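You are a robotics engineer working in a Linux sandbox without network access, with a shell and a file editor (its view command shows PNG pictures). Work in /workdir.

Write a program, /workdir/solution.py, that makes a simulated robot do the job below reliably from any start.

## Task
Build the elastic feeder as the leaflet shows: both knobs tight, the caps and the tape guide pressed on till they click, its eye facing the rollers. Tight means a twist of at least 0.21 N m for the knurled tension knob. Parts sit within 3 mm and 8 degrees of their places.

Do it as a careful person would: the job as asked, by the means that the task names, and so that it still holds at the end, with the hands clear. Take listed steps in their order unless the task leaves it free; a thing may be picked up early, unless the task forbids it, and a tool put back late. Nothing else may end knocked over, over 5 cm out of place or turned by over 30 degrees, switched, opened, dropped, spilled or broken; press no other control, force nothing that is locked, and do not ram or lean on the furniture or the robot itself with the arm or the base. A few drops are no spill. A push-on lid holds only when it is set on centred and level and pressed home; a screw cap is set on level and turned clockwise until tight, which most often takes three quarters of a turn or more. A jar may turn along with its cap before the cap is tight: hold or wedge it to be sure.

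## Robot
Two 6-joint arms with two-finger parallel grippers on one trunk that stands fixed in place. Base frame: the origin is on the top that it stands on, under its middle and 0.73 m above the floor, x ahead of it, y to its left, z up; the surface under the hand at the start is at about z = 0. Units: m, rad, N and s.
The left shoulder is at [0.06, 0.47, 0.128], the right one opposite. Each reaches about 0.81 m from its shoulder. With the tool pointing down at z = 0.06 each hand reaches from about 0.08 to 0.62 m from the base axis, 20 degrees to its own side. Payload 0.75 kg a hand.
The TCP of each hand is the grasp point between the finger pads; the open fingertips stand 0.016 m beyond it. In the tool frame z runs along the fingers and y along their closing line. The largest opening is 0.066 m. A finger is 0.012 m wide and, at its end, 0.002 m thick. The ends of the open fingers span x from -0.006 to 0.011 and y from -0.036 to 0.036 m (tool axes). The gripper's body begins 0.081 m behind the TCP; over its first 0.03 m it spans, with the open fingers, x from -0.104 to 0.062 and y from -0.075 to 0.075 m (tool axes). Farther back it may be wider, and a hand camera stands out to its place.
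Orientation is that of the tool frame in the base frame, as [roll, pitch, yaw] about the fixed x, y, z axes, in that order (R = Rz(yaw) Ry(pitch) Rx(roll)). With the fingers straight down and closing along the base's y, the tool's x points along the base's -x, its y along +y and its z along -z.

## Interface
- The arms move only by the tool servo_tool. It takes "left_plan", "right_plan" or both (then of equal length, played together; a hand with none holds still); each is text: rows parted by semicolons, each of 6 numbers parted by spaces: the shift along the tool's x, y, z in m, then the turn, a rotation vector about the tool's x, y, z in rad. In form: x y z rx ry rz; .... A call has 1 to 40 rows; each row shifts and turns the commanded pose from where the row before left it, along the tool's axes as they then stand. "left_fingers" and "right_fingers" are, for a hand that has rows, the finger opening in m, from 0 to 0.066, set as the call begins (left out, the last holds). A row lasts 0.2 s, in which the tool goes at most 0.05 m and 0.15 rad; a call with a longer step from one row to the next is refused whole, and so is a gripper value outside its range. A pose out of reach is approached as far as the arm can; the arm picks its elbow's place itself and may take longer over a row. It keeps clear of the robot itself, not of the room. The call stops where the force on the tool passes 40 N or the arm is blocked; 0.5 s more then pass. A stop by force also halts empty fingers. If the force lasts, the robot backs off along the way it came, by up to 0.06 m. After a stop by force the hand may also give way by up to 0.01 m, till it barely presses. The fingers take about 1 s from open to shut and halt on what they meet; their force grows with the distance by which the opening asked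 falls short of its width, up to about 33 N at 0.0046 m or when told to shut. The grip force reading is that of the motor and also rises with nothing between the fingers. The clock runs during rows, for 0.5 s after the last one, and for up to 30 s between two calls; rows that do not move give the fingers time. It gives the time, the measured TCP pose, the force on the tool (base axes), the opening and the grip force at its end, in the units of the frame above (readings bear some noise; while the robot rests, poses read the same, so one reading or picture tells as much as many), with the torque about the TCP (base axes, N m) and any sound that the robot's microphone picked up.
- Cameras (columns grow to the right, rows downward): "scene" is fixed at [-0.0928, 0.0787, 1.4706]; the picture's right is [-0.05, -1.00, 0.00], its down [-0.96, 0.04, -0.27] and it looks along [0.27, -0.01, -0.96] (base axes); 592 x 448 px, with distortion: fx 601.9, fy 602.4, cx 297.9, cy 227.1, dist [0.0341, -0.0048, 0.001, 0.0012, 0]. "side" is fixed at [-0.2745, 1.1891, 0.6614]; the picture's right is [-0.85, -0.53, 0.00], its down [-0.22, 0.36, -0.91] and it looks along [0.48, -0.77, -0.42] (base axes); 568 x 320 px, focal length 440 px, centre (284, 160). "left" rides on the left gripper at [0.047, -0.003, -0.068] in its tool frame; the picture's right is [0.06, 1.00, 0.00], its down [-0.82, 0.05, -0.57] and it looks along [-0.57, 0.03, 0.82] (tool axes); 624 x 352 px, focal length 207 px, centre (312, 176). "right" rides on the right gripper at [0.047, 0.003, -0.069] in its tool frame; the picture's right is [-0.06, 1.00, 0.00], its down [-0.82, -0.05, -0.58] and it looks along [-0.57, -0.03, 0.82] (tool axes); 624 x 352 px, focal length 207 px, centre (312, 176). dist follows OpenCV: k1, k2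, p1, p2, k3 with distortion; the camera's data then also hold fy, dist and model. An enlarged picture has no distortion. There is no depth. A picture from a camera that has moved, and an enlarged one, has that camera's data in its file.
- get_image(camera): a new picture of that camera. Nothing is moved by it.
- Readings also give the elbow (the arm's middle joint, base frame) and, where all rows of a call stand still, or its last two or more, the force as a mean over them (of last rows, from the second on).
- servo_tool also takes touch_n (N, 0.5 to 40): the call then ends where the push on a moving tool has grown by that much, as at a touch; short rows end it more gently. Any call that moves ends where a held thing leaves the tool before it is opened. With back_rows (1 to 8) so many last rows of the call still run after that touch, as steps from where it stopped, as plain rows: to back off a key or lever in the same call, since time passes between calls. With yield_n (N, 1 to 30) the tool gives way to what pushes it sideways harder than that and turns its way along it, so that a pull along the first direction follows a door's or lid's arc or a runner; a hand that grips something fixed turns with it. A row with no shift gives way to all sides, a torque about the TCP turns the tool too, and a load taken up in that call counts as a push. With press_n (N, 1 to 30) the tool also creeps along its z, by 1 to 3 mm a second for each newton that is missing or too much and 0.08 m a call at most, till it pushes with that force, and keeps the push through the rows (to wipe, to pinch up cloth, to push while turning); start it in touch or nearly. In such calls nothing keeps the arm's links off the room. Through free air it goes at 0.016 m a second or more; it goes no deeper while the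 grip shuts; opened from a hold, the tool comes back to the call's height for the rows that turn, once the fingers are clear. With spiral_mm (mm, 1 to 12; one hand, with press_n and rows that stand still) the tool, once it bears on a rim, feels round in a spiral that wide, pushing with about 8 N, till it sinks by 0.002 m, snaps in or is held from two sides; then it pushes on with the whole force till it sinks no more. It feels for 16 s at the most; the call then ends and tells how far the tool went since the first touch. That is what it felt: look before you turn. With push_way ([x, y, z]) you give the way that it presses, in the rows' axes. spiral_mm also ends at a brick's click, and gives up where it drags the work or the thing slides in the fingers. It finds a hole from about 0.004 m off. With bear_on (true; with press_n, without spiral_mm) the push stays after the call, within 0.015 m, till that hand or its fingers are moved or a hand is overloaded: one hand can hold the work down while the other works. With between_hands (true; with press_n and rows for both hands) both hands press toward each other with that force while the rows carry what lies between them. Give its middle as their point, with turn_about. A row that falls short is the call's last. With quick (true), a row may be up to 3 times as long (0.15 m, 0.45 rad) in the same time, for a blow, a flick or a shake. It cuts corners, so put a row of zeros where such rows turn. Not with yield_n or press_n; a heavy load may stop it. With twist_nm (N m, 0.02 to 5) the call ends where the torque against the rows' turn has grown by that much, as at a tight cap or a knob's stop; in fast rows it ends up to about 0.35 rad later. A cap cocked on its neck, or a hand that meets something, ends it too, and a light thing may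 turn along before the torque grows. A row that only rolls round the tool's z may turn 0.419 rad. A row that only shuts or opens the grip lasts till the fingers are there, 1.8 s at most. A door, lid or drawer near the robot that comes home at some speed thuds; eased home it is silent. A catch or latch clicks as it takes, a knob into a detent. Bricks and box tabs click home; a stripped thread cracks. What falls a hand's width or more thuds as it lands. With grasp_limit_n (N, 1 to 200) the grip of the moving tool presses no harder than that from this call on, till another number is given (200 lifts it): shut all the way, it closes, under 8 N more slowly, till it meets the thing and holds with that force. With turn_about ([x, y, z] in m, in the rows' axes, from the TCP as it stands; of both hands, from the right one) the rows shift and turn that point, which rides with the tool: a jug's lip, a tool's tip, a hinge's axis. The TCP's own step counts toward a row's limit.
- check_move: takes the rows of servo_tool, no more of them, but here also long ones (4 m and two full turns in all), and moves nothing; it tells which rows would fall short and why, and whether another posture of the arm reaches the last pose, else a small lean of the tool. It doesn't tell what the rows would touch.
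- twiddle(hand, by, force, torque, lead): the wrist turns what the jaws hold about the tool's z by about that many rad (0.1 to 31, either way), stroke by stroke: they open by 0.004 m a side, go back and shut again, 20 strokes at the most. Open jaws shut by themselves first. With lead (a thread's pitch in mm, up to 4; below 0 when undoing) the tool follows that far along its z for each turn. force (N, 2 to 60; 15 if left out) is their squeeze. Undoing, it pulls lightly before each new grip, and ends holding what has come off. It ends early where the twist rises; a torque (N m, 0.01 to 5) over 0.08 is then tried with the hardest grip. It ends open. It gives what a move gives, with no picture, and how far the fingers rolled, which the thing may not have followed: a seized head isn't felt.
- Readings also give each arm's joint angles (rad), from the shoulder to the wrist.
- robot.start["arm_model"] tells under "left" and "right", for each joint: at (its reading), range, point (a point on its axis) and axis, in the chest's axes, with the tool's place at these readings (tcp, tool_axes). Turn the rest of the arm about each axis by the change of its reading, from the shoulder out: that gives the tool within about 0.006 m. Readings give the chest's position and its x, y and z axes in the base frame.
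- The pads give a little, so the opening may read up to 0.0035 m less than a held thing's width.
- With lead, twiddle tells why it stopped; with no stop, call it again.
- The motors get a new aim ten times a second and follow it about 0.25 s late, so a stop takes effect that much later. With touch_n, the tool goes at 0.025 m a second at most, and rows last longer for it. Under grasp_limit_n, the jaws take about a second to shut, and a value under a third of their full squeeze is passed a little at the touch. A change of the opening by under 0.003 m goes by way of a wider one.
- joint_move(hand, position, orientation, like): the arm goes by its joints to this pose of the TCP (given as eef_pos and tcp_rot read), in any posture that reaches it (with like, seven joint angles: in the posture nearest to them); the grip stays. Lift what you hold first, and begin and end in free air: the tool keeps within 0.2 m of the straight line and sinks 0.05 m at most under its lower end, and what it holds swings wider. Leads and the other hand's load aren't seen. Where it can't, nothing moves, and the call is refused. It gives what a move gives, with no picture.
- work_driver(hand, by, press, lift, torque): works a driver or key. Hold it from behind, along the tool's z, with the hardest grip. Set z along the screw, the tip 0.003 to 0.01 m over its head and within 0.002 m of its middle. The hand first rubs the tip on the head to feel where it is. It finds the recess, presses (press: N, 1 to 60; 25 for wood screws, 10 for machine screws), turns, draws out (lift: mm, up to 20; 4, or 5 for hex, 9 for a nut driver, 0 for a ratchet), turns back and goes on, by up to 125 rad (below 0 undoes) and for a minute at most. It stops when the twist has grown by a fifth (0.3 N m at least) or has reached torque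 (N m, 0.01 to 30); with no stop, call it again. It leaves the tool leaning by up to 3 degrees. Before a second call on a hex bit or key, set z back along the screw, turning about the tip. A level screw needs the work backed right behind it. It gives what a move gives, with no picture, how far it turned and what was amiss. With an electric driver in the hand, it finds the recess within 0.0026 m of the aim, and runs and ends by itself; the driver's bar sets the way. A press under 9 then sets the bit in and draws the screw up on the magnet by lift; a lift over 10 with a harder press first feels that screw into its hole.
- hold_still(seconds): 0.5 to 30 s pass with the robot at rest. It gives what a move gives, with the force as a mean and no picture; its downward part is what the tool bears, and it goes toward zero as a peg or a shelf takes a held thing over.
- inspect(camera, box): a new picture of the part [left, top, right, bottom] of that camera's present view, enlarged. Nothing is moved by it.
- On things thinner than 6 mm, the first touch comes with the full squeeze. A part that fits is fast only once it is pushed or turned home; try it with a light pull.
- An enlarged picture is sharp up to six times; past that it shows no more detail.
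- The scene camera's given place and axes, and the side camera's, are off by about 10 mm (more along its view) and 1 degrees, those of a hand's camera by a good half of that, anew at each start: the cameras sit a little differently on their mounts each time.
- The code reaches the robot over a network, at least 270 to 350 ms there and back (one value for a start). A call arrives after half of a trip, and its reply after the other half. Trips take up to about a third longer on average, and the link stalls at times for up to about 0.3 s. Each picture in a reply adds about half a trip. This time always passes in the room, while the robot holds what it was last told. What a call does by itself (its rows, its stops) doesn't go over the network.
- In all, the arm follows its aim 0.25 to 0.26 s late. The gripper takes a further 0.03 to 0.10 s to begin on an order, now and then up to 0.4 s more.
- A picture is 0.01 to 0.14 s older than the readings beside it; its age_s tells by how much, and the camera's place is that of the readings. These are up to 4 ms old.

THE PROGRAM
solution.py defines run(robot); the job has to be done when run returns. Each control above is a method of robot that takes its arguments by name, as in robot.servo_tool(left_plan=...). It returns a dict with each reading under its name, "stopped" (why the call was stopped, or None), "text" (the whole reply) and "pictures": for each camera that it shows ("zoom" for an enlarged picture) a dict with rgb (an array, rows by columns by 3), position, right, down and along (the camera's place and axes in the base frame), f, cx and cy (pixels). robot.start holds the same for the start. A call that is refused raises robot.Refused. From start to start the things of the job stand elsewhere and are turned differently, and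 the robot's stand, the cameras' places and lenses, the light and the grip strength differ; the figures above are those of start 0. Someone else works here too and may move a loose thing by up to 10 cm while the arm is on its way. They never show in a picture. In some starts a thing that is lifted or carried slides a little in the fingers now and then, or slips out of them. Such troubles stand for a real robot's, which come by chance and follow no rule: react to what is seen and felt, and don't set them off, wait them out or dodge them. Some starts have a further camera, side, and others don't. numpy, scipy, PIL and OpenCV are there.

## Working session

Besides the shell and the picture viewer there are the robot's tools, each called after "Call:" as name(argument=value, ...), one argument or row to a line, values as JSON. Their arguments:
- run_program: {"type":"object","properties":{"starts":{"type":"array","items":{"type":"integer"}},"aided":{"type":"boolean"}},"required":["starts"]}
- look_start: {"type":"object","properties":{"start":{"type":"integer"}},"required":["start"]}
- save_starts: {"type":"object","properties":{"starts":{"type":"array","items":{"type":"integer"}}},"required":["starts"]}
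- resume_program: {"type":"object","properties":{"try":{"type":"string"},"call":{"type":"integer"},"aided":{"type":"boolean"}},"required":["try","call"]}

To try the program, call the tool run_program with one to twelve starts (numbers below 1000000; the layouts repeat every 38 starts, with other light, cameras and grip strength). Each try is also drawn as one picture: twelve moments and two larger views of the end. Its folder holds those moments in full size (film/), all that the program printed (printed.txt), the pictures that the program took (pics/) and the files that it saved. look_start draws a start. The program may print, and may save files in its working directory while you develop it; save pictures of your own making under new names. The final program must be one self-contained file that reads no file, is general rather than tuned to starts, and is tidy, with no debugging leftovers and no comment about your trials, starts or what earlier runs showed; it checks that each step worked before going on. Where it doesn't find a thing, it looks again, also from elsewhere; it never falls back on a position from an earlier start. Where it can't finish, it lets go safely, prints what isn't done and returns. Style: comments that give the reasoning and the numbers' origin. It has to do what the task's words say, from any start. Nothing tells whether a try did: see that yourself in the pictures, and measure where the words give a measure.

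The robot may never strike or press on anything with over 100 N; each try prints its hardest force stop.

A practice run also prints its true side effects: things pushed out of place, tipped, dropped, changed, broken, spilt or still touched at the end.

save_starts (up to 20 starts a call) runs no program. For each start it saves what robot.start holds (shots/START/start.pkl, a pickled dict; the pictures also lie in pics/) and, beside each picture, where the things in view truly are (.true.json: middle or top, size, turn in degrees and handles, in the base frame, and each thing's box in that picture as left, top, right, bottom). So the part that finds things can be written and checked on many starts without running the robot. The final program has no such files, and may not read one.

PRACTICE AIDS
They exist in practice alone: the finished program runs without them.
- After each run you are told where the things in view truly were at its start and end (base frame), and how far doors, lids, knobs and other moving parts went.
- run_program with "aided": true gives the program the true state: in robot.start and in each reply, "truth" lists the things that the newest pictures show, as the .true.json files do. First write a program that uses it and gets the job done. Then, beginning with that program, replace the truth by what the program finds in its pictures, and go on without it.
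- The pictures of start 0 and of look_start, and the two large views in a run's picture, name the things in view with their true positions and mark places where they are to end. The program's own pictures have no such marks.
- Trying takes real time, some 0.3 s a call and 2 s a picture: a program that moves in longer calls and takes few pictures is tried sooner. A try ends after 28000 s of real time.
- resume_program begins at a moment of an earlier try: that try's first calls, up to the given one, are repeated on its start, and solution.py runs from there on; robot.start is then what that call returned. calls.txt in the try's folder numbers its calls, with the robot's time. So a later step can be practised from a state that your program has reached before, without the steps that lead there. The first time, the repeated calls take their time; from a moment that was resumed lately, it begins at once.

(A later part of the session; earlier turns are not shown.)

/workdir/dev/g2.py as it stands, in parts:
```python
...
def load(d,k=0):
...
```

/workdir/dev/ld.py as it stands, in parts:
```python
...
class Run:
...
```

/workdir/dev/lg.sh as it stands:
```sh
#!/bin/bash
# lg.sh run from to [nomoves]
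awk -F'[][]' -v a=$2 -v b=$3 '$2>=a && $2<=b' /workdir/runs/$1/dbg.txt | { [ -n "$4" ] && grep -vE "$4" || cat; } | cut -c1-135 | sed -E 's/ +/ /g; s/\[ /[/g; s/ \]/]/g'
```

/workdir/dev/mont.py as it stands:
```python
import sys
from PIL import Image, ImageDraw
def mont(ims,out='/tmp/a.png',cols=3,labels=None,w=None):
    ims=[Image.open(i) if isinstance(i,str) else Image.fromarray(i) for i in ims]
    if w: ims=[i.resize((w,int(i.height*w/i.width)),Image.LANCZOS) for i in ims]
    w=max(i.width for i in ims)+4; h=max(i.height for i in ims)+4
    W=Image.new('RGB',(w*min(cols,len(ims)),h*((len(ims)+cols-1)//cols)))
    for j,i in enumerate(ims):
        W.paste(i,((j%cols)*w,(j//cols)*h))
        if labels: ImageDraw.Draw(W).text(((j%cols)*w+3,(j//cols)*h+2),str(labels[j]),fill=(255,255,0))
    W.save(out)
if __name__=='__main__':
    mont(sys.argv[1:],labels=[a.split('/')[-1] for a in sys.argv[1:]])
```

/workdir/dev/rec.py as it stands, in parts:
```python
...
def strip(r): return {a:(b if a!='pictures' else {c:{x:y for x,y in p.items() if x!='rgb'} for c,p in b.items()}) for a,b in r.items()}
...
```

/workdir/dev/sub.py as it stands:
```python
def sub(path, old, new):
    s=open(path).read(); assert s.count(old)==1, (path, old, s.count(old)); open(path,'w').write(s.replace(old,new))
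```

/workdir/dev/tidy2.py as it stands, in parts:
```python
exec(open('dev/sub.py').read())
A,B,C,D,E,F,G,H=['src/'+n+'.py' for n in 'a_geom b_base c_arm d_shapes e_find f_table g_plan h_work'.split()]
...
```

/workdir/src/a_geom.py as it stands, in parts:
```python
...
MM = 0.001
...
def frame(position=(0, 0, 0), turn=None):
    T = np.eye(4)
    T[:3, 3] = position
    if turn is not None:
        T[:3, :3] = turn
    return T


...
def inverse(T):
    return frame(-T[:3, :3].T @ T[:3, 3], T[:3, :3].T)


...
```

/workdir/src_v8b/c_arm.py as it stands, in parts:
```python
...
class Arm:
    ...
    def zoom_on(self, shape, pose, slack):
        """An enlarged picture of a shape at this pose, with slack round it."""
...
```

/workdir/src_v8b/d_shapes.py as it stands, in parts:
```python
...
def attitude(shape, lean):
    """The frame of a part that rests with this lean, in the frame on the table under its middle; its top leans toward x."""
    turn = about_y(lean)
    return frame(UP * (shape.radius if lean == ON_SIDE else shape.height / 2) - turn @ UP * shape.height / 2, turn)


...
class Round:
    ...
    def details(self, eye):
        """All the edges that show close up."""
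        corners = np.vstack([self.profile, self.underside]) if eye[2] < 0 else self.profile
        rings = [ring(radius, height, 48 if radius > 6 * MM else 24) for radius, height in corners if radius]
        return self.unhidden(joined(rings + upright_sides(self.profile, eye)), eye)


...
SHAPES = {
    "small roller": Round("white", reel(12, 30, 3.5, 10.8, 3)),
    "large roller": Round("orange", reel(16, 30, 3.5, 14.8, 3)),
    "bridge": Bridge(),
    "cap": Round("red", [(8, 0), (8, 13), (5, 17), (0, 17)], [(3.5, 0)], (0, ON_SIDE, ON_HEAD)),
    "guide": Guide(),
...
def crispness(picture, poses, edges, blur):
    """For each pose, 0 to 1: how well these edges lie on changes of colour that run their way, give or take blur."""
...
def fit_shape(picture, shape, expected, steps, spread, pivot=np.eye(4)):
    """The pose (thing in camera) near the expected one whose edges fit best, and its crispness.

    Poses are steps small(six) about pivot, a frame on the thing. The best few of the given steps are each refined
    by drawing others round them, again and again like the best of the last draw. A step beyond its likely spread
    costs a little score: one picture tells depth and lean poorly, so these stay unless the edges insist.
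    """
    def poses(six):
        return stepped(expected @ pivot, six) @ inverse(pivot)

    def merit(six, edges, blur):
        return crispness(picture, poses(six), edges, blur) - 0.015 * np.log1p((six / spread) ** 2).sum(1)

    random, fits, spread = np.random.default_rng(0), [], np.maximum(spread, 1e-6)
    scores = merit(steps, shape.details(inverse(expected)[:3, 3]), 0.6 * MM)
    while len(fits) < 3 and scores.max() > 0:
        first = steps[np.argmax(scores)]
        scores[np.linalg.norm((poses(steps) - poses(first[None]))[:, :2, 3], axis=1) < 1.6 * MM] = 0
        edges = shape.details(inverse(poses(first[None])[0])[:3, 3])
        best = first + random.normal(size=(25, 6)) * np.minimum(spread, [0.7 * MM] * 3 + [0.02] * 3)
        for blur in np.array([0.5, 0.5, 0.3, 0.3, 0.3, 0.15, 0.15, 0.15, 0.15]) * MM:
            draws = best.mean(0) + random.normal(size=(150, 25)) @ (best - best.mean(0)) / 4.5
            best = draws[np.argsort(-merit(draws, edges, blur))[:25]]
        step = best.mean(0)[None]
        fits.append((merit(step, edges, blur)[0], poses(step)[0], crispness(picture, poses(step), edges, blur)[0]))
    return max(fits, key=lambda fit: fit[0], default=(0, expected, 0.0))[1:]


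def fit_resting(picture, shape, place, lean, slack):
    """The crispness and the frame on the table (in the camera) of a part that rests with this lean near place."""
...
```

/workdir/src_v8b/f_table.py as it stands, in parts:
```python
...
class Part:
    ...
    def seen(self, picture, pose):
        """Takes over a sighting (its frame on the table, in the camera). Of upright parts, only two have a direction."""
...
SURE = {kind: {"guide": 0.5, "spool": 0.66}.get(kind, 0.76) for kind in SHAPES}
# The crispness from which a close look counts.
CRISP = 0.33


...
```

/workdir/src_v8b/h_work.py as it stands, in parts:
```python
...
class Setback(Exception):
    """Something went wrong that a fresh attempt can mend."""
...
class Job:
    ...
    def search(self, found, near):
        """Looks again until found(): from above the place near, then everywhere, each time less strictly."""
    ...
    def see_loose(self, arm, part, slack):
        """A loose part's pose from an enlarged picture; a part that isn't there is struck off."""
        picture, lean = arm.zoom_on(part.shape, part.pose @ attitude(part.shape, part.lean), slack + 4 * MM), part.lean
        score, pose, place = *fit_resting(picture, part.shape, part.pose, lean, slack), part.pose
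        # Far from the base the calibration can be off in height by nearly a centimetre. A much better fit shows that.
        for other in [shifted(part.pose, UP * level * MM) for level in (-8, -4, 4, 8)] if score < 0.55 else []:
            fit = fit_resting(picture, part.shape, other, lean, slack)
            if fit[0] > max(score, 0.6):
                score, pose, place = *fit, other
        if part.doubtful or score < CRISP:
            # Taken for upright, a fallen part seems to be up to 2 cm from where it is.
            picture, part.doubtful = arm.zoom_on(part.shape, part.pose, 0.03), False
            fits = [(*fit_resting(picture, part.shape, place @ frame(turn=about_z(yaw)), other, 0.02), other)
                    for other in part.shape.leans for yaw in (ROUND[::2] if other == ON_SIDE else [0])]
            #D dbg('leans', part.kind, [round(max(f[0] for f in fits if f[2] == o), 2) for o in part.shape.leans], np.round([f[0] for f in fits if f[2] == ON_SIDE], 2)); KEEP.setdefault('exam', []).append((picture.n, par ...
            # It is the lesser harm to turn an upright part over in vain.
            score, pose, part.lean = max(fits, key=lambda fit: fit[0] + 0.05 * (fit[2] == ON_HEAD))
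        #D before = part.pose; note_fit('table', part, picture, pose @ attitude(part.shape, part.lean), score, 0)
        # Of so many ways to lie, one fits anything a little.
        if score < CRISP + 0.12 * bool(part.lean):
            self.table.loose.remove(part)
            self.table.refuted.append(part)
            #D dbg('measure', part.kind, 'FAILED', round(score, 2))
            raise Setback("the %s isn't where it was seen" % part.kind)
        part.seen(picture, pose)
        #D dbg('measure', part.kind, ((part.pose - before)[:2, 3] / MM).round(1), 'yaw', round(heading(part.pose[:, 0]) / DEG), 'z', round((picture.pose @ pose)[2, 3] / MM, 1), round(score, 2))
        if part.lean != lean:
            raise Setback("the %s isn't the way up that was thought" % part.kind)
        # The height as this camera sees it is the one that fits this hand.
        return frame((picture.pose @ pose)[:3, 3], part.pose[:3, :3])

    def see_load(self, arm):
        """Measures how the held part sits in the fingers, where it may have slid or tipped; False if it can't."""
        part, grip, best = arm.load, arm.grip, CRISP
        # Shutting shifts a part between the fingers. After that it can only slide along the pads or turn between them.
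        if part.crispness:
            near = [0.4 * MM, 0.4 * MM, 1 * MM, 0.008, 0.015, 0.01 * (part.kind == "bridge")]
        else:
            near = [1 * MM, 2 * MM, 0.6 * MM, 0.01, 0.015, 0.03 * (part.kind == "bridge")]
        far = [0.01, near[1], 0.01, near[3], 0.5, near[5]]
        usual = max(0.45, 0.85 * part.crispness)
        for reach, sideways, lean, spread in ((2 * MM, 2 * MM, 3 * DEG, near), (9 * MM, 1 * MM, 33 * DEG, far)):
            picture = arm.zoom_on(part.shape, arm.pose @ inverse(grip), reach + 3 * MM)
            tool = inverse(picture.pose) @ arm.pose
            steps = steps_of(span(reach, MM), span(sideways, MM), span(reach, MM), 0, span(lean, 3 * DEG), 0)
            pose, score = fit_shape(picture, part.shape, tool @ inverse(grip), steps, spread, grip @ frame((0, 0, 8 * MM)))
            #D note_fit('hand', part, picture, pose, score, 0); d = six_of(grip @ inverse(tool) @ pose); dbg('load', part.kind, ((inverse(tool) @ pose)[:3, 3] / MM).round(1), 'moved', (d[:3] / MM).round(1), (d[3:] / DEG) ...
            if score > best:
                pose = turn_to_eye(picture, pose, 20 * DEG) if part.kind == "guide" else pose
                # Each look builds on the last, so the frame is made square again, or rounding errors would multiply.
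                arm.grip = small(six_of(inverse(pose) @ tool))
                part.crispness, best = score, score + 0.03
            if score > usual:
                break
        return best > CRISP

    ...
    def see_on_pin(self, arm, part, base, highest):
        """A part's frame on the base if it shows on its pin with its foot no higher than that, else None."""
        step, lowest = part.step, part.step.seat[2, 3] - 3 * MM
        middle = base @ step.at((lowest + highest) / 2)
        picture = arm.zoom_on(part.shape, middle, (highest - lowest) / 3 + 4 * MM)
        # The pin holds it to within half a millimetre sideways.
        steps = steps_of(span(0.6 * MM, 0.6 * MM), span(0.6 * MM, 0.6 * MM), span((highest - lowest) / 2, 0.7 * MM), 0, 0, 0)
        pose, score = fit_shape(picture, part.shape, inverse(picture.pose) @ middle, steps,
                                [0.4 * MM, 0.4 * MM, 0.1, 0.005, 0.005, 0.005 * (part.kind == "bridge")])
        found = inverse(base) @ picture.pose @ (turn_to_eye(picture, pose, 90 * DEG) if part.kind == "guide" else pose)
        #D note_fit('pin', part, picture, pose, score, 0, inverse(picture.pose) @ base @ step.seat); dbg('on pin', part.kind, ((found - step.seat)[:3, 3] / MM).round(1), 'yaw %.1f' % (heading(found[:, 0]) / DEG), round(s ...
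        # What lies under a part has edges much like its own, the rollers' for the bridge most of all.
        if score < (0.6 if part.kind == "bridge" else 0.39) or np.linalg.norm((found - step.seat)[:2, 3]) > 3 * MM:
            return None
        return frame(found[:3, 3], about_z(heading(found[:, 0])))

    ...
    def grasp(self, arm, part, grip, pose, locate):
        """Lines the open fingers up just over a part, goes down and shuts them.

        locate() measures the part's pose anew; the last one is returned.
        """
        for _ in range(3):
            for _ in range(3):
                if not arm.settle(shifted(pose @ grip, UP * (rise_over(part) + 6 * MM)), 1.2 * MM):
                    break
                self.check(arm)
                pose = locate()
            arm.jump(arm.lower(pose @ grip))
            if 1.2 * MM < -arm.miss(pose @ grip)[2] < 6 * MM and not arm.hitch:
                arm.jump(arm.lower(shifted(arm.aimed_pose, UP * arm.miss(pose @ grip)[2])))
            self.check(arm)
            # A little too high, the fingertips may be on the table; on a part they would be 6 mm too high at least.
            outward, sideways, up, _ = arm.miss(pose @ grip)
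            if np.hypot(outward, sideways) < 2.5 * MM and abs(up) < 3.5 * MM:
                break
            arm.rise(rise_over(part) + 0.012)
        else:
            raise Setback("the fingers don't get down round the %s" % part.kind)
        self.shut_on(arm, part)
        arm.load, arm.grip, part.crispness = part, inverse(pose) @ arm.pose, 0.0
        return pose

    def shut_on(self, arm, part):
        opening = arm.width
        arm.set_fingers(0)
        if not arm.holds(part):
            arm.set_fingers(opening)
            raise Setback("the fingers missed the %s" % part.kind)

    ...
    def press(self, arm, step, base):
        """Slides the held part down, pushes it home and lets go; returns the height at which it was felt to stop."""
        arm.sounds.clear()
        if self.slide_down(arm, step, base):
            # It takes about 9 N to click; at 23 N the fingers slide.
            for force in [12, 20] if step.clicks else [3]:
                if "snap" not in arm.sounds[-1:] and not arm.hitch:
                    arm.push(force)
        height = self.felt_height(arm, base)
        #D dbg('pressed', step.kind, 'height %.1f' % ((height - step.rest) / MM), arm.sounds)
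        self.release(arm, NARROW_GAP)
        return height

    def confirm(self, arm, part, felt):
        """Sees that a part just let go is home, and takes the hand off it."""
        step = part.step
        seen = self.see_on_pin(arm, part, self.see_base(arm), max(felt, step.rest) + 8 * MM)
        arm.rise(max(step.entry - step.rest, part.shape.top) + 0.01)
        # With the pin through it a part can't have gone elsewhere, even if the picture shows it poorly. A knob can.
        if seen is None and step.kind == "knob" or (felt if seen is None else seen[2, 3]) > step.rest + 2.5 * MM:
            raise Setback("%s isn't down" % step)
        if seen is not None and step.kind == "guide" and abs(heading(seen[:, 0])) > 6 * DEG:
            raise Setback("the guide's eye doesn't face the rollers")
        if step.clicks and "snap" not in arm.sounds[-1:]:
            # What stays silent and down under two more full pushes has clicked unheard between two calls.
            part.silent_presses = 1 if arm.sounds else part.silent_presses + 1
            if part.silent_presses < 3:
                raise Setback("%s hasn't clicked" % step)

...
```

```bash
cd /workdir/dev; ./lg.sh 030_start122 276 325 'base right|base left'; python - <<'E'
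from ld import *
r=Run('030_start122')
for i,c in enumerate(r.calls):
    if isinstance(c[2],dict) and c[2].get('heard'): print(i+1,c[0],c[2]['heard'])
E
```

```text
[276] load guide [-2.2 -0.4 22.5] moved [-0.1 -0. -0.1] [-0.1 -0. 0.] 0.59
[277] offset [-0.02 0.35] miss 0.35 over entry 4.5 [-0.1 -0. 0.9]
[278] . r 0 [239. -84. 66.] err [0.5 0.3 -0.9] F [1. -0. -2.] w 16.8 t [0. -0. -1. 3.] 
[279] . r 0 [233. -81. 56.] err [-0. 0.1 0.7] F [-0. 0. 1.] w 16.8 t [0. -0. -1. 3.] 
[280] load guide [-2.3 -0.4 22.5] moved [-0. 0.1 -0.] [0.1 0. 0.] 0.59
[281] offset [0.3 0.11] miss 0.32 over entry 5.4 [0.2 -0.1 1.]
[282] . r 0 [233. -82. 42.] err [-0. -0. -0.7] F [0. 0. 2.] w 16.8 t [0. -0. -1. 3.] 
[282] entered guide -6.7 
[283] . r 3 [234. -81. 37.] err [0.6 0. 0.9] F [-1. -0. 5.] w 16.8 t [0. -0. -1. 3.] 
[284] . r 6 [233. -82. 36.] err [0.5 -0.4 -0.1] F [-1. -1. 19.] w 16.8 t [0. -0. -1. 3.] snap
[284] pressed guide height -0.1 ['snap']
[285] . r 2 [233. -82. 36.] err [0.5 -0.4 0.] F [-2. -2. 9.] w 16.8 t [0. -0. -1. 3.] 
[286] . r 5 [233. -81. 36.] err [0.2 -0.2 0.1] F [-0. -1. -0.] w 26.5 t [0. -0. -1. 3.] pop
[288] on pin guide [0.1 -0. -0.4] yaw -1.5 0.62
[289] . r 4 [235. -82. 89.] err [2.1 -0.5 -1.2] F [-0. -0. -2.] w 26.5 t [0. -0. -1. 3.] 
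[289] SETBACK the guide on the end pin hasn't clicked
[290] . r 6 [235. -81. 169.] err [2.1 0.1 -0.8] F [0. 0. -1.] w 26.5 t [0. -0. -1. 3.] 
[291] . r 11 [238. -85. 109.] err [0.7 0.2 -1.3] F [-0. -0. -3.] w 26.5 t [0. -0. -1. 3.] 
[292] . r 0 [232. -83. 99.] err [0.6 0.1 0.6] F [-1. 1. 1.] w 26.5 t [0. -0. -1. 3.] 
[294] on pin guide [0.1 -0.1 -0.5] yaw -1.5 0.62
[295] . r 0 [237. -85. 90.] err [-0.1 -0.1 -0.8] F [0. 0. 0.] w 26.5 t [-0. -0. -2. 1.] 
[296] . r 0 [231. -83. 78.] err [-0.1 -0.7 -0.5] F [-0. 0. 1.] w 26.5 t [-0. -0. -2. 1.] 
[298] . r 0 [232. -83. 37.] err [0.2 0. 0.4] F [1. 0. 1.] w 26.5 t [-0. -0. -1. 1.] 
[299] . r 5 [232. -83. 34.] err [0.1 -0.2 -2.1] F [0. 1. 1.] w 17.1 t [-0. -0. -1. 1.] snap
[300] . r 2 [232. -83. 34.] err [-0.1 -0.2 -0.5] F [-0. -1. 9.] w 17.1 t [-0. -0. -1. 1.] 
[301] . r 6 [231. -83. 34.] err [-0.3 0.1 -0.6] F [2. 2. 18.] w 17.1 t [-0. -0. -1. 1.] 
[302] . r 6 [231. -83. 34.] err [-0.4 0.1 -0.9] F [2. 3. 19.] w 17.0 t [-0. -0. -1. 1.] 
[302] pressed guide height -0.9 []
[303] . r 2 [231. -83. 33.] err [-0.5 0.1 -0.5] F [-2. -2. 4.] w 17.0 t [-0. -0. -1. 1.] 
[304] . r 5 [231. -83. 34.] err [-0.7 0.1 -0.4] F [-0. -0. -0.] w 25.7 t [-0. -0. -1. 1.] 
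[306] on pin guide [-0. -0.5 -0.] yaw 0.0 0.62
[307] . r 4 [231. -83. 87.] err [-0.2 0.2 -1.5] F [0. -0. -2.] w 25.7 t [-0. -0. -1. 1.] 
[307] SETBACK the guide on the end pin hasn't clicked
[308] . r 6 [231. -83. 170.] err [-0.8 -0.6 -0.3] F [-0. 1. -1.] w 25.7 t [-0. -0. -1. 1.] 
[309] . r 31 [233. -84. 109.] err [0. 0.4 -1.3] F [-0. -0. -2.] w 25.7 t [-0. -0. -1. 1.] 
[310] . r 0 [227. -82. 99.] err [-0.3 0.3 0.1] F [1. 1. 1.] w 25.7 t [-0. -0. -1. 1.] 
[312] on pin guide [-0.2 -0.2 -0.1] yaw -1.5 0.55
[313] . r 0 [233. -84. 91.] err [-0.5 0.9 -0.1] F [-0. 1. 1.] w 25.7 t [1. -1. -1. 0.] 
[314] . r 0 [228. -82. 80.] err [0.6 0.1 0.2] F [-0. 0. 2.] w 25.7 t [1. -1. -1. 0.] 
[316] . r 0 [229. -81. 37.] err [0.8 1.1 0.] F [0. 0. 2.] w 25.7 t [1. -1. -2. 0.] 
[317] . r 5 [228. -82. 35.] err [0.1 -0.2 -1.8] F [-1. -2. 7.] w 16.6 t [1. -1. -2. 0.] 
[318] . r 2 [228. -82. 35.] err [-0.2 0.2 -0.1] F [-1. -3. 9.] w 16.2 t [1. -1. -2. 0.] 
[319] . r 6 [228. -82. 35.] err [-0.3 0.4 -0.2] F [0. 1. 19.] w 16.2 t [1. -1. -2. 0.] 
[320] . r 6 [228. -82. 34.] err [-0.2 0.4 -1.5] F [1. 4. 19.] w 16.0 t [1. -1. -2. 0.] 
[320] pressed guide height -1.5 []
[321] . r 2 [228. -82. 34.] err [-0.2 0.4 -0.] F [-2. -1. 4.] w 16.0 t [1. -1. -2. 0.] 
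[322] . r 5 [228. -82. 34.] err [-0.1 0.1 -0.] F [-0. -0. -0.] w 26.0 t [1. -1. -2. 0.] 
[324] on pin guide [0. 0.1 0.6] yaw -1.5 0.58
[325] . r 4 [229. -82. 87.] err [0.7 0.2 -1.5] F [0. 0. -2.] w 26.0 t [1. -1. -2. 0.] 
[325] DONE the guide on the end pin
[325] == the pad on the outer spindle left cost 0.5 direct [0.288 0.326] tilt 0.00 lean 0.0
221 servo_tool snap
254 servo_tool snap
284 servo_tool snap
286 servo_tool pop
299 servo_tool snap
```

```bash
cd /workdir; grep -l "pop" runs/0[12]*/dbg.txt runs/03*/dbg.txt | tr '\n' ' '
```

```text
runs/014_start1/dbg.txt runs/014_start17/dbg.txt runs/017_start2/dbg.txt runs/020_start18/dbg.txt runs/020_start5/dbg.txt runs/027_start16/dbg.txt runs/030_start122/dbg.txt 
```

```bash
cd /workdir; for r in 017_start2 020_start18 020_start5 027_start16; do echo "== $r"; grep -B3 -A0 "  \. .*pop" runs/$r/dbg.txt | cut -c1-125 | sed -E 's/ +/ /g'; done; cd dev; ./lg.sh 030_start24 304 345 'base right|base left'
```

```text
== 017_start2
[212] . r 6 [260. 58. 71.] err [0.5 0.6 1.5] F [2. 3. 4.] w 15.1 t [ 2. -1. -12. 0.] 
[213] . r 6 [259. 59. 70.] err [0.4 0.7 0. ] F [ 3. 6. 10.] w 15.1 t [ 2. -1. -12. 0.] snap
[213] pressed cap height 0.0 ['snap']
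[214] . r 2 [259. 59. 70.] err [0.2 1.1 0.4] F [-1. -2. -2.] w 15.1 t [ 2. -1. -12. 0.] pop
== 020_start18
[277] . r 6 [460. -72. 72.] err [ 0. -0.3 0.5] F [6. 5. 9.] w 15.2 t [ 0. -0. -5. 3.] 
[278] . r 6 [460. -72. 72.] err [ 0.5 0.2 -0.1] F [6. 7. 6.] w 15.2 t [ 0. -0. -5. 3.] snap
[278] pressed cap height -0.1 ['snap']
[279] . r 2 [460. -72. 72.] err [0.4 0.1 0. ] F [-2. -1. -1.] w 15.2 t [ 0. -0. -5. 3.] pop
== 020_start5
[271] . r 6 [266. 55. 73.] err [-0.8 -1.2 3.8] F [2. 4. 4.] w 14.5 t [-1. 0. -1. -1.] 
[272] . r 6 [267. 55. 72.] err [-0.6 -0.7 2.8] F [1. 2. 4.] w 14.4 t [-1. 0. -1. -1.] snap
[272] pressed cap height 2.8 ['snap']
[273] . r 2 [266. 55. 75.] err [-0.8 -0.9 3.6] F [-0. -0. -2.] w 14.4 t [-1. 0. -1. -1.] pop
== 027_start16
[455] base left surprise 11.7 [336.9 76.6 1.4] [ 0.3 -0.3 2.1 -0.2 -0.1 0. ]
[456] . l 0 [459. 78. 40.] err [ 2.1 0.5 -0.4] F [ 0. -2. 1.] w 25.9 t [ 1. 1. -0. -3.] 
[457] . l 5 [458. 78. 38.] err [ 0.5 0.6 -2.2] F [ 0. -1. 7.] w 16.5 t [ 1. 1. -0. -3.] 
[458] . l 2 [458. 77. 38.] err [ 0.6 -0.3 1.2] F [-6. 5. 4.] w 16.3 t [ 1. 1. -0. -3.] pop
[304] load pad [1.1 0.2 17.6] moved [-0.1 0.1 -0.3] [0.2 -0. 0.] 0.75
[305] offset [0.28 0.52] miss 0.59 over entry 17.0 [0.2 -0.2 -0.3]
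[306] . l 0 [313. 110. 139.] err [1.1 0.8 -2.2] F [3. -4. 0.] w 30.2 t [-0. 1. -2. -3.] 
[307] . l 0 [317. 113. 129.] err [0.7 0.4 0.4] F [0. 0. 1.] w 30.2 t [-0. 1. -2. -3.] 
[308] load pad [1.1 0.2 17.6] moved [-0. 0. -0.] [0. 0. 0.] 0.75
[309] offset [-0.25 -0.29] miss 0.38 over entry 5.8 [0.3 0.2 0.3]
[310] . l 0 [318. 114. 125.] err [1.2 1. 9.] F [-3. 3. 20.] w 30.6 t [-0. 1. -2. -3.] 
[310] entered pad 3.0 BLOCKED
[311] load pad [0.9 0.2 17.9] moved [-0. 0.1 -0.3] [-1.5 -0.3 -0.] 0.74
[312] offset [-0.83 0.81] miss 1.15 over entry 2.4 [-0.6 -0.2 0.2]
[313] . l 2 [319. 113. 134.] err [1.4 0.3 -0.2] F [-1. 0. -1.] w 30.1 t [-0. 1. -2. -3.] 
[314] load pad [0.9 0.2 18.] moved [0. 0. -0.1] [-0.4 -0.1 -0.] 0.73
[315] offset [-0.85 1.24] miss 1.50 over entry 12.2 [-1.4 -0.3 0.5]
[316] . l 0 [313. 111. 139.] err [1.4 0.8 -2.1] F [3. -3. 0.] w 30.1 t [-0. 1. -2. -3.] 
[317] . l 0 [317. 114. 129.] err [0.5 0.8 0.2] F [0. -1. 1.] w 30.1 t [-0. 1. -2. -3.] 
[318] load pad [0.9 0.2 18.1] moved [-0. -0. -0.1] [-0.4 -0. -0.] 0.74
[319] offset [-0.18 -0.74] miss 0.76 over entry 5.2 [-0.4 -0.2 0.2]
[320] . l 0 [317. 115. 124.] err [0.9 0.9 7.1] F [-5. 4. 19.] w 30.1 t [-0. 1. -2. -3.] 
[320] entered pad 1.1 BLOCKED
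[321] load pad [0.8 0.2 18.4] moved [0. 0.1 -0.3] [-1. -0.1 -0.] 0.71
[322] offset [-0.02 -1.02] miss 1.02 over entry -6.3 [-1.3 -0.2 0.]
[323] . l 5 [317. 115. 102.] err [-0.1 1.4 -0.7] F [-2. 0. 3.] w 30.1 t [-0. 1. -2. -3.] 
[323] ledge pad 0 -5.7
[324] . l 5 [317. 116. 89.] err [0.1 1.7 0.4] F [-2. 2. 3.] w 30.1 t [-0. 1. -2. -3.] 
[325] . l 5 [317. 115. 74.] err [0.1 1.2 -0.4] F [-2. 0. 2.] w 30.1 t [-0. 1. -2. -3.] 
[326] . l 5 [317. 116. 60.] err [0.6 1.6 0.5] F [-2. -1. 3.] w 30.0 t [-0. 1. -2. -3.] 
[327] . l 5 [318. 116. 45.] err [0.9 1.9 -1.] F [-0. 0. 2.] w 30.0 t [-0. 1. -2. -3.] 
[328] . l 5 [318. 115. 35.] err [1. 1.6 3.1] F [-2. 4. 16.] w 30.0 t [-0. 1. -2. -3.] 
[329] . l 6 [318. 115. 35.] err [0.9 1.2 3.1] F [-2. 1. 20.] w 30.0 t [-0. 1. -2. -3.] 
[329] pressed pad height 3.1 []
[330] . l 2 [318. 115. 35.] err [0.8 1.2 0.] F [0. -1. 5.] w 30.0 t [-0. 1. -2. -3.] 
[331] . l 5 [317. 115. 35.] err [0.5 0.7 -0.] F [-2. -0. 9.] w 39.8 t [-0. 1. -2. -3.] 
[333] on pin pad [0.1 -0.1 -0.8] yaw 0.0 0.32
[334] . l 7 [319. 116. 135.] err [1.4 2.2 -0.8] F [0. -1. -1.] w 40.2 t [-0. 1. -2. -3.] 
[334] SETBACK the pad on the outer spindle isn't down
[335] . l 3 [319. 116. 169.] err [2.1 2.5 -0.8] F [0. 0. -1.] w 40.2 t [-0. 1. -2. -3.] 
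[336] . l 9 [318. 110. 154.] err [5.3 2.1 0.5] F [0. 1. -2.] w 40.2 t [-0. 1. -2. -3.] 
[337] . l 0 [319. 113. 140.] err [1.1 0.8 -0.3] F [0. -1. 1.] w 40.2 t [-0. 1. -2. -3.] 
[339] on pin pad [-0.1 -0.1 0.3] yaw -0.0 0.66
[340] . l 0 [314. 108. 57.] err [0.3 -0.4 0.5] F [1. 1. 2.] w 40.2 t [0. 0. -2. -4.] 
[341] . l 0 [319. 112. 44.] err [0.5 -0.5 -0.9] F [0. -0. 2.] w 40.2 t [0. 0. -2. -4.] 
[343] . l 0 [316. 110. 55.] err [1.4 0.7 -1.7] F [0. -0. -2.] w 40.2 t [-0. 1. -1. 1.] 
[344] . l 0 [321. 113. 46.] err [1.2 0.4 1.] F [1. -1. 2.] w 40.2 t [-0. 1. -1. 1.] 
```

```bash
cd /workdir; grep -n "CRISP" src/*.py; python - <<'E'
exec(open('dev/sub.py').read())
D='src/d_shapes.py'; H='src/h_work.py'; F='src/f_table.py'
sub(D,'''    return max(fits, key=lambda fit: fit[0], default=(0, expected, 0.0))[1:]
''','''    _, pose, score = max(fits, key=lambda fit: fit[0], default=(0, expected, 0.0))
    # One hole further on, the bridge's sides and two of its holes still fit; that mustn't be the better fit.
    for bore in shape.bores[::2] if isinstance(shape, Bridge) else []:
        other = pose @ frame(bore * [1, 1, 0])
        if crispness(picture, other[None], shape.details(inverse(other)[:3, 3]), 0.15 * MM)[0] > score + 0.03:
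            return pose, 0.0
    return pose, score
''')
sub(F,'''# The crispness from which a close look counts.
CRISP = 0.33
''','''# The crispness from which a close look counts. The bridge's long straight sides fit half well in many places.
CRISP = {kind: 0.6 if kind == "bridge" else 0.33 for kind in SHAPES}
''')
sub(H,'''        picture, lean = arm.zoom_on(part.shape, part.pose @ attitude(part.shape, part.lean), slack + 4 * MM), part.lean
        score, pose, place = *fit_resting(picture, part.shape, part.pose, lean, slack), part.pose
''','''        lean, position, least = part.lean, part.position, CRISP[part.kind]
        picture = arm.zoom_on(part.shape, part.pose @ attitude(part.shape, lean), slack + 4 * MM)
        score, pose, place = *fit_resting(picture, part.shape, part.pose, lean, slack), part.pose
''')
sub(H,"if score < 0.55 else []:","if score < least + 0.22 else []:")
sub(H,"if part.doubtful or score < CRISP:","if part.doubtful or score < least:")
sub(H,"if score < CRISP + 0.12 * bool(part.lean):","if score < least + 0.12 * bool(part.lean):")
sub(H,'''            raise Setback("the %s isn't the way up that was thought" % part.kind)
''','''            raise Setback("the %s isn't the way up that was thought" % part.kind)
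        # What has been moved needs a fresh look from above, at what is now round it too.
        if np.linalg.norm(part.position - position) > slack + 5 * MM:
            raise Setback("the %s has moved" % part.kind)
''')
sub(H,"part, grip, best = arm.load, arm.grip, CRISP","part, grip, best = arm.load, arm.grip, CRISP[arm.load.kind]")
sub(H,"usual = max(0.45, 0.85 * part.crispness)","usual = max(best + 0.12, 0.85 * part.crispness)")
sub(H,"return best > CRISP","return best > CRISP[part.kind]")
sub(H,'''        # What lies under a part has edges much like its own, the rollers' for the bridge most of all.
        if score < (0.6 if part.kind == "bridge" else 0.39) or''','''        # What lies under a part has edges much like its own.
        if score < max(CRISP[part.kind], 0.39) or''')
sub(H,'''        # With the pin through it a part can't have gone elsewhere, even if the picture shows it poorly. A knob can.
        if seen is None and step.kind == "knob" or (felt if seen is None else seen[2, 3]) > step.rest + 2.5 * MM:
''','''        # With the pin through it a part can't have gone elsewhere, even if the picture shows it poorly.
        # But a knob can, and the bridge may be on the wrong pins.
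        if seen is None and step.kind in ("knob", "bridge") or (felt if seen is None else seen[2, 3]) > step.rest + 2.5 * MM:
''')
sub(H,'''        arm.sounds.clear()
        if self.slide_down''','''        if self.slide_down''')
sub(H,'''        self.shut_on(arm, part)
        arm.load, arm.grip, part.crispness''','''        # A click may come at any time from here on, even from the fingers' shutting.
        arm.sounds.clear()
        self.shut_on(arm, part)
        arm.load, arm.grip, part.crispness''')
E
python dev/build.py; python dev/undef.py | head -1; cd dev; cat > h5.py <<'E'
from fv import *
B=SHAPES['bridge']
runs=sorted(d for p in('024','027','028','030','031') for d in glob.glob('/workdir/runs/%s_start*'%p))
for d in runs[int(sys.argv[1])::2]:
    r=Run(d); row=[]
    for tag,kind,n,pose,score,_,ref in r.keep['fits']:
        if kind!='bridge': continue
        p=picture(r,n)
        al=[crispness(p,o[None],B.details(inverse(o)[:3,3]),0.15*MM)[0] for o in (pose@frame((0,s*.042,0)) for s in (-1,1))]
        row.append(max(al)-score)
    if row: print(os.path.basename(d),'%.2f'%max(row) if max(row)<0 else np.round(row,2),end=' | ')
E
python h5.py 0 > /tmp/o0 & python h5.py 1 > /tmp/o1; wait; cat /tmp/o0 /tmp/o1; echo; cd ..; cat runs/0{24,27,28,30,31}*/dbg.txt | grep -E "measure" | grep -v FAILED | python -c "
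import sys,re,numpy as np
v=[]
for l in sys.stdin:
    m=re.search(r'measure ([a-z ]+) \[ *(\S+) +(\S+) *\]',l); v.append((np.hypot(float(m[2]),float(m[3])),l.strip()))
v.sort(); print(len(v)); [print(x[1]) for x in v[-14:]]"
```

```text
src/f_table.py:171:CRISP = 0.33
src/h_work.py:213:        if part.doubtful or score < CRISP:
src/h_work.py:223:        if score < CRISP + 0.12 * bool(part.lean):
src/h_work.py:237:        part, grip, best = arm.load, arm.grip, CRISP
src/h_work.py:258:        return best > CRISP
2331 lines
undefined set()
024_start11 -0.12 | 024_start18 -0.14 | 024_start9 -0.14 | 027_start12 -0.15 | 027_start14 -0.14 | 027_start19 -0.22 | 028_start21 -0.10 | 028_start23 -0.14 | 028_start25 -0.12 | 028_start27 -0.14 | 030_start121 -0.14 | 030_start131 -0.16 | 030_start25 -0.12 | 031_start60 [-0.17  0.16  0.35  0.34  0.33  0.23  0.27  0.22  0.19  0.06  0.09  0.12  0.13] | 024_start15 -0.15 | 024_start6 -0.20 | 027_start10 -0.09 | 027_start13 -0.15 | 027_start16 -0.04 | 028_start20 -0.13 | 028_start24 -0.15 | 028_start26 -0.13 | 030_start119 -0.12 | 030_start122 -0.15 | 030_start21 -0.14 | 030_start24 -0.16 | 031_start22 -0.15 | Traceback (most recent call last):
  File "<string>", line 5, in <module>
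    m=re.search(r'measure ([a-z ]+) \[ *(\S+) +(\S+) *\]',l); v.append((np.hypot(float(m[2]),float(m[3])),l.strip()))
                                                                                       ~^^^
TypeError: 'NoneType' object is not subscriptable
```

```bash
cd /workdir; grep -E "\] measure" runs/0{24,27,28,30,31}*/dbg.txt | grep -v FAILED | python -c "
import sys,re,numpy as np
v=[]
for l in sys.stdin:
    m=re.search(r'measure ([a-z ]+) \[ *([-0-9.]+) +([-0-9.]+) *\]',l)
    if m: v.append((np.hypot(float(m[2]),float(m[3])),l.strip()[5:]))
v.sort(); print(len(v)); [print(x[1]) for x in v[-14:]]"; grep -hE "SETBACK" runs/0{24,27,28,30,31}*/dbg.txt | sed -E 's/^\[[0-9]+\] //; s/(small|large) //' | sort | uniq -c | sort -rn
```

```text
1176
028_start23/dbg.txt:[258] measure guide [ 3.2 -0.6] yaw 21 z -0.1 0.53
028_start21/dbg.txt:[293] measure guide [3.3 1. ] yaw 90 z 0.2 0.58
024_start18/dbg.txt:[245] measure guide [ 3.3 -1.4] yaw -166 z -0.0 0.49
028_start24/dbg.txt:[282] measure pad [ 2.6 -2.7] yaw 0 z 0.9 0.43
027_start10/dbg.txt:[294] measure guide [ 3.4 -1.9] yaw -72 z 0.0 0.46
030_start121/dbg.txt:[258] measure guide [3.8 0.9] yaw 73 z 0.1 0.56
024_start15/dbg.txt:[362] measure guide [ 3.9 -0.6] yaw 67 z 0.0 0.57
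030_start131/dbg.txt:[287] measure guide [4.2 0.4] yaw -96 z -0.0 0.52
028_start27/dbg.txt:[430] measure spool [5.7 0.2] yaw 0 z 1.1 0.63
030_start25/dbg.txt:[407] measure plate [-6.2  0.1] yaw 0 z -0.1 0.88
028_start25/dbg.txt:[390] measure plate [-6.4 -0.6] yaw 0 z -0.2 0.88
031_start22/dbg.txt:[282] measure guide [ 2.7 -8.8] yaw 38 z 0.1 0.49
024_start11/dbg.txt:[239] measure guide [  2.7 -11. ] yaw 88 z -0.2 0.46
031_start60/dbg.txt:[165] measure bridge [  4.8 -27.6] yaw 59 z 0.5 0.38
     40 SETBACK no hand can take the bridge
     10 SETBACK things lie otherwise than planned
      4 SETBACK the pad isn't where it was seen
      2 SETBACK the spool isn't where it was seen
      2 SETBACK the roller won't go onto the pin
      2 SETBACK the roller isn't where it was seen
      2 SETBACK the roller has gone
      2 SETBACK the pad on the outer spindle isn't down
      2 SETBACK the guide on the end pin hasn't clicked
      1 SETBACK the spool slipped out
      1 SETBACK the guide won't go onto the pin
      1 SETBACK the guide on the end pin isn't down
      1 SETBACK the fingers don't get down round the pad
      1 SETBACK the fingers don't get down round the bridge
      1 SETBACK the collar on the outer spindle isn't down
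      1 SETBACK the collar on the inner spindle isn't down
      1 SETBACK the black spool on the outer spindle isn't down
      1 SETBACK no hand can take the guide
```

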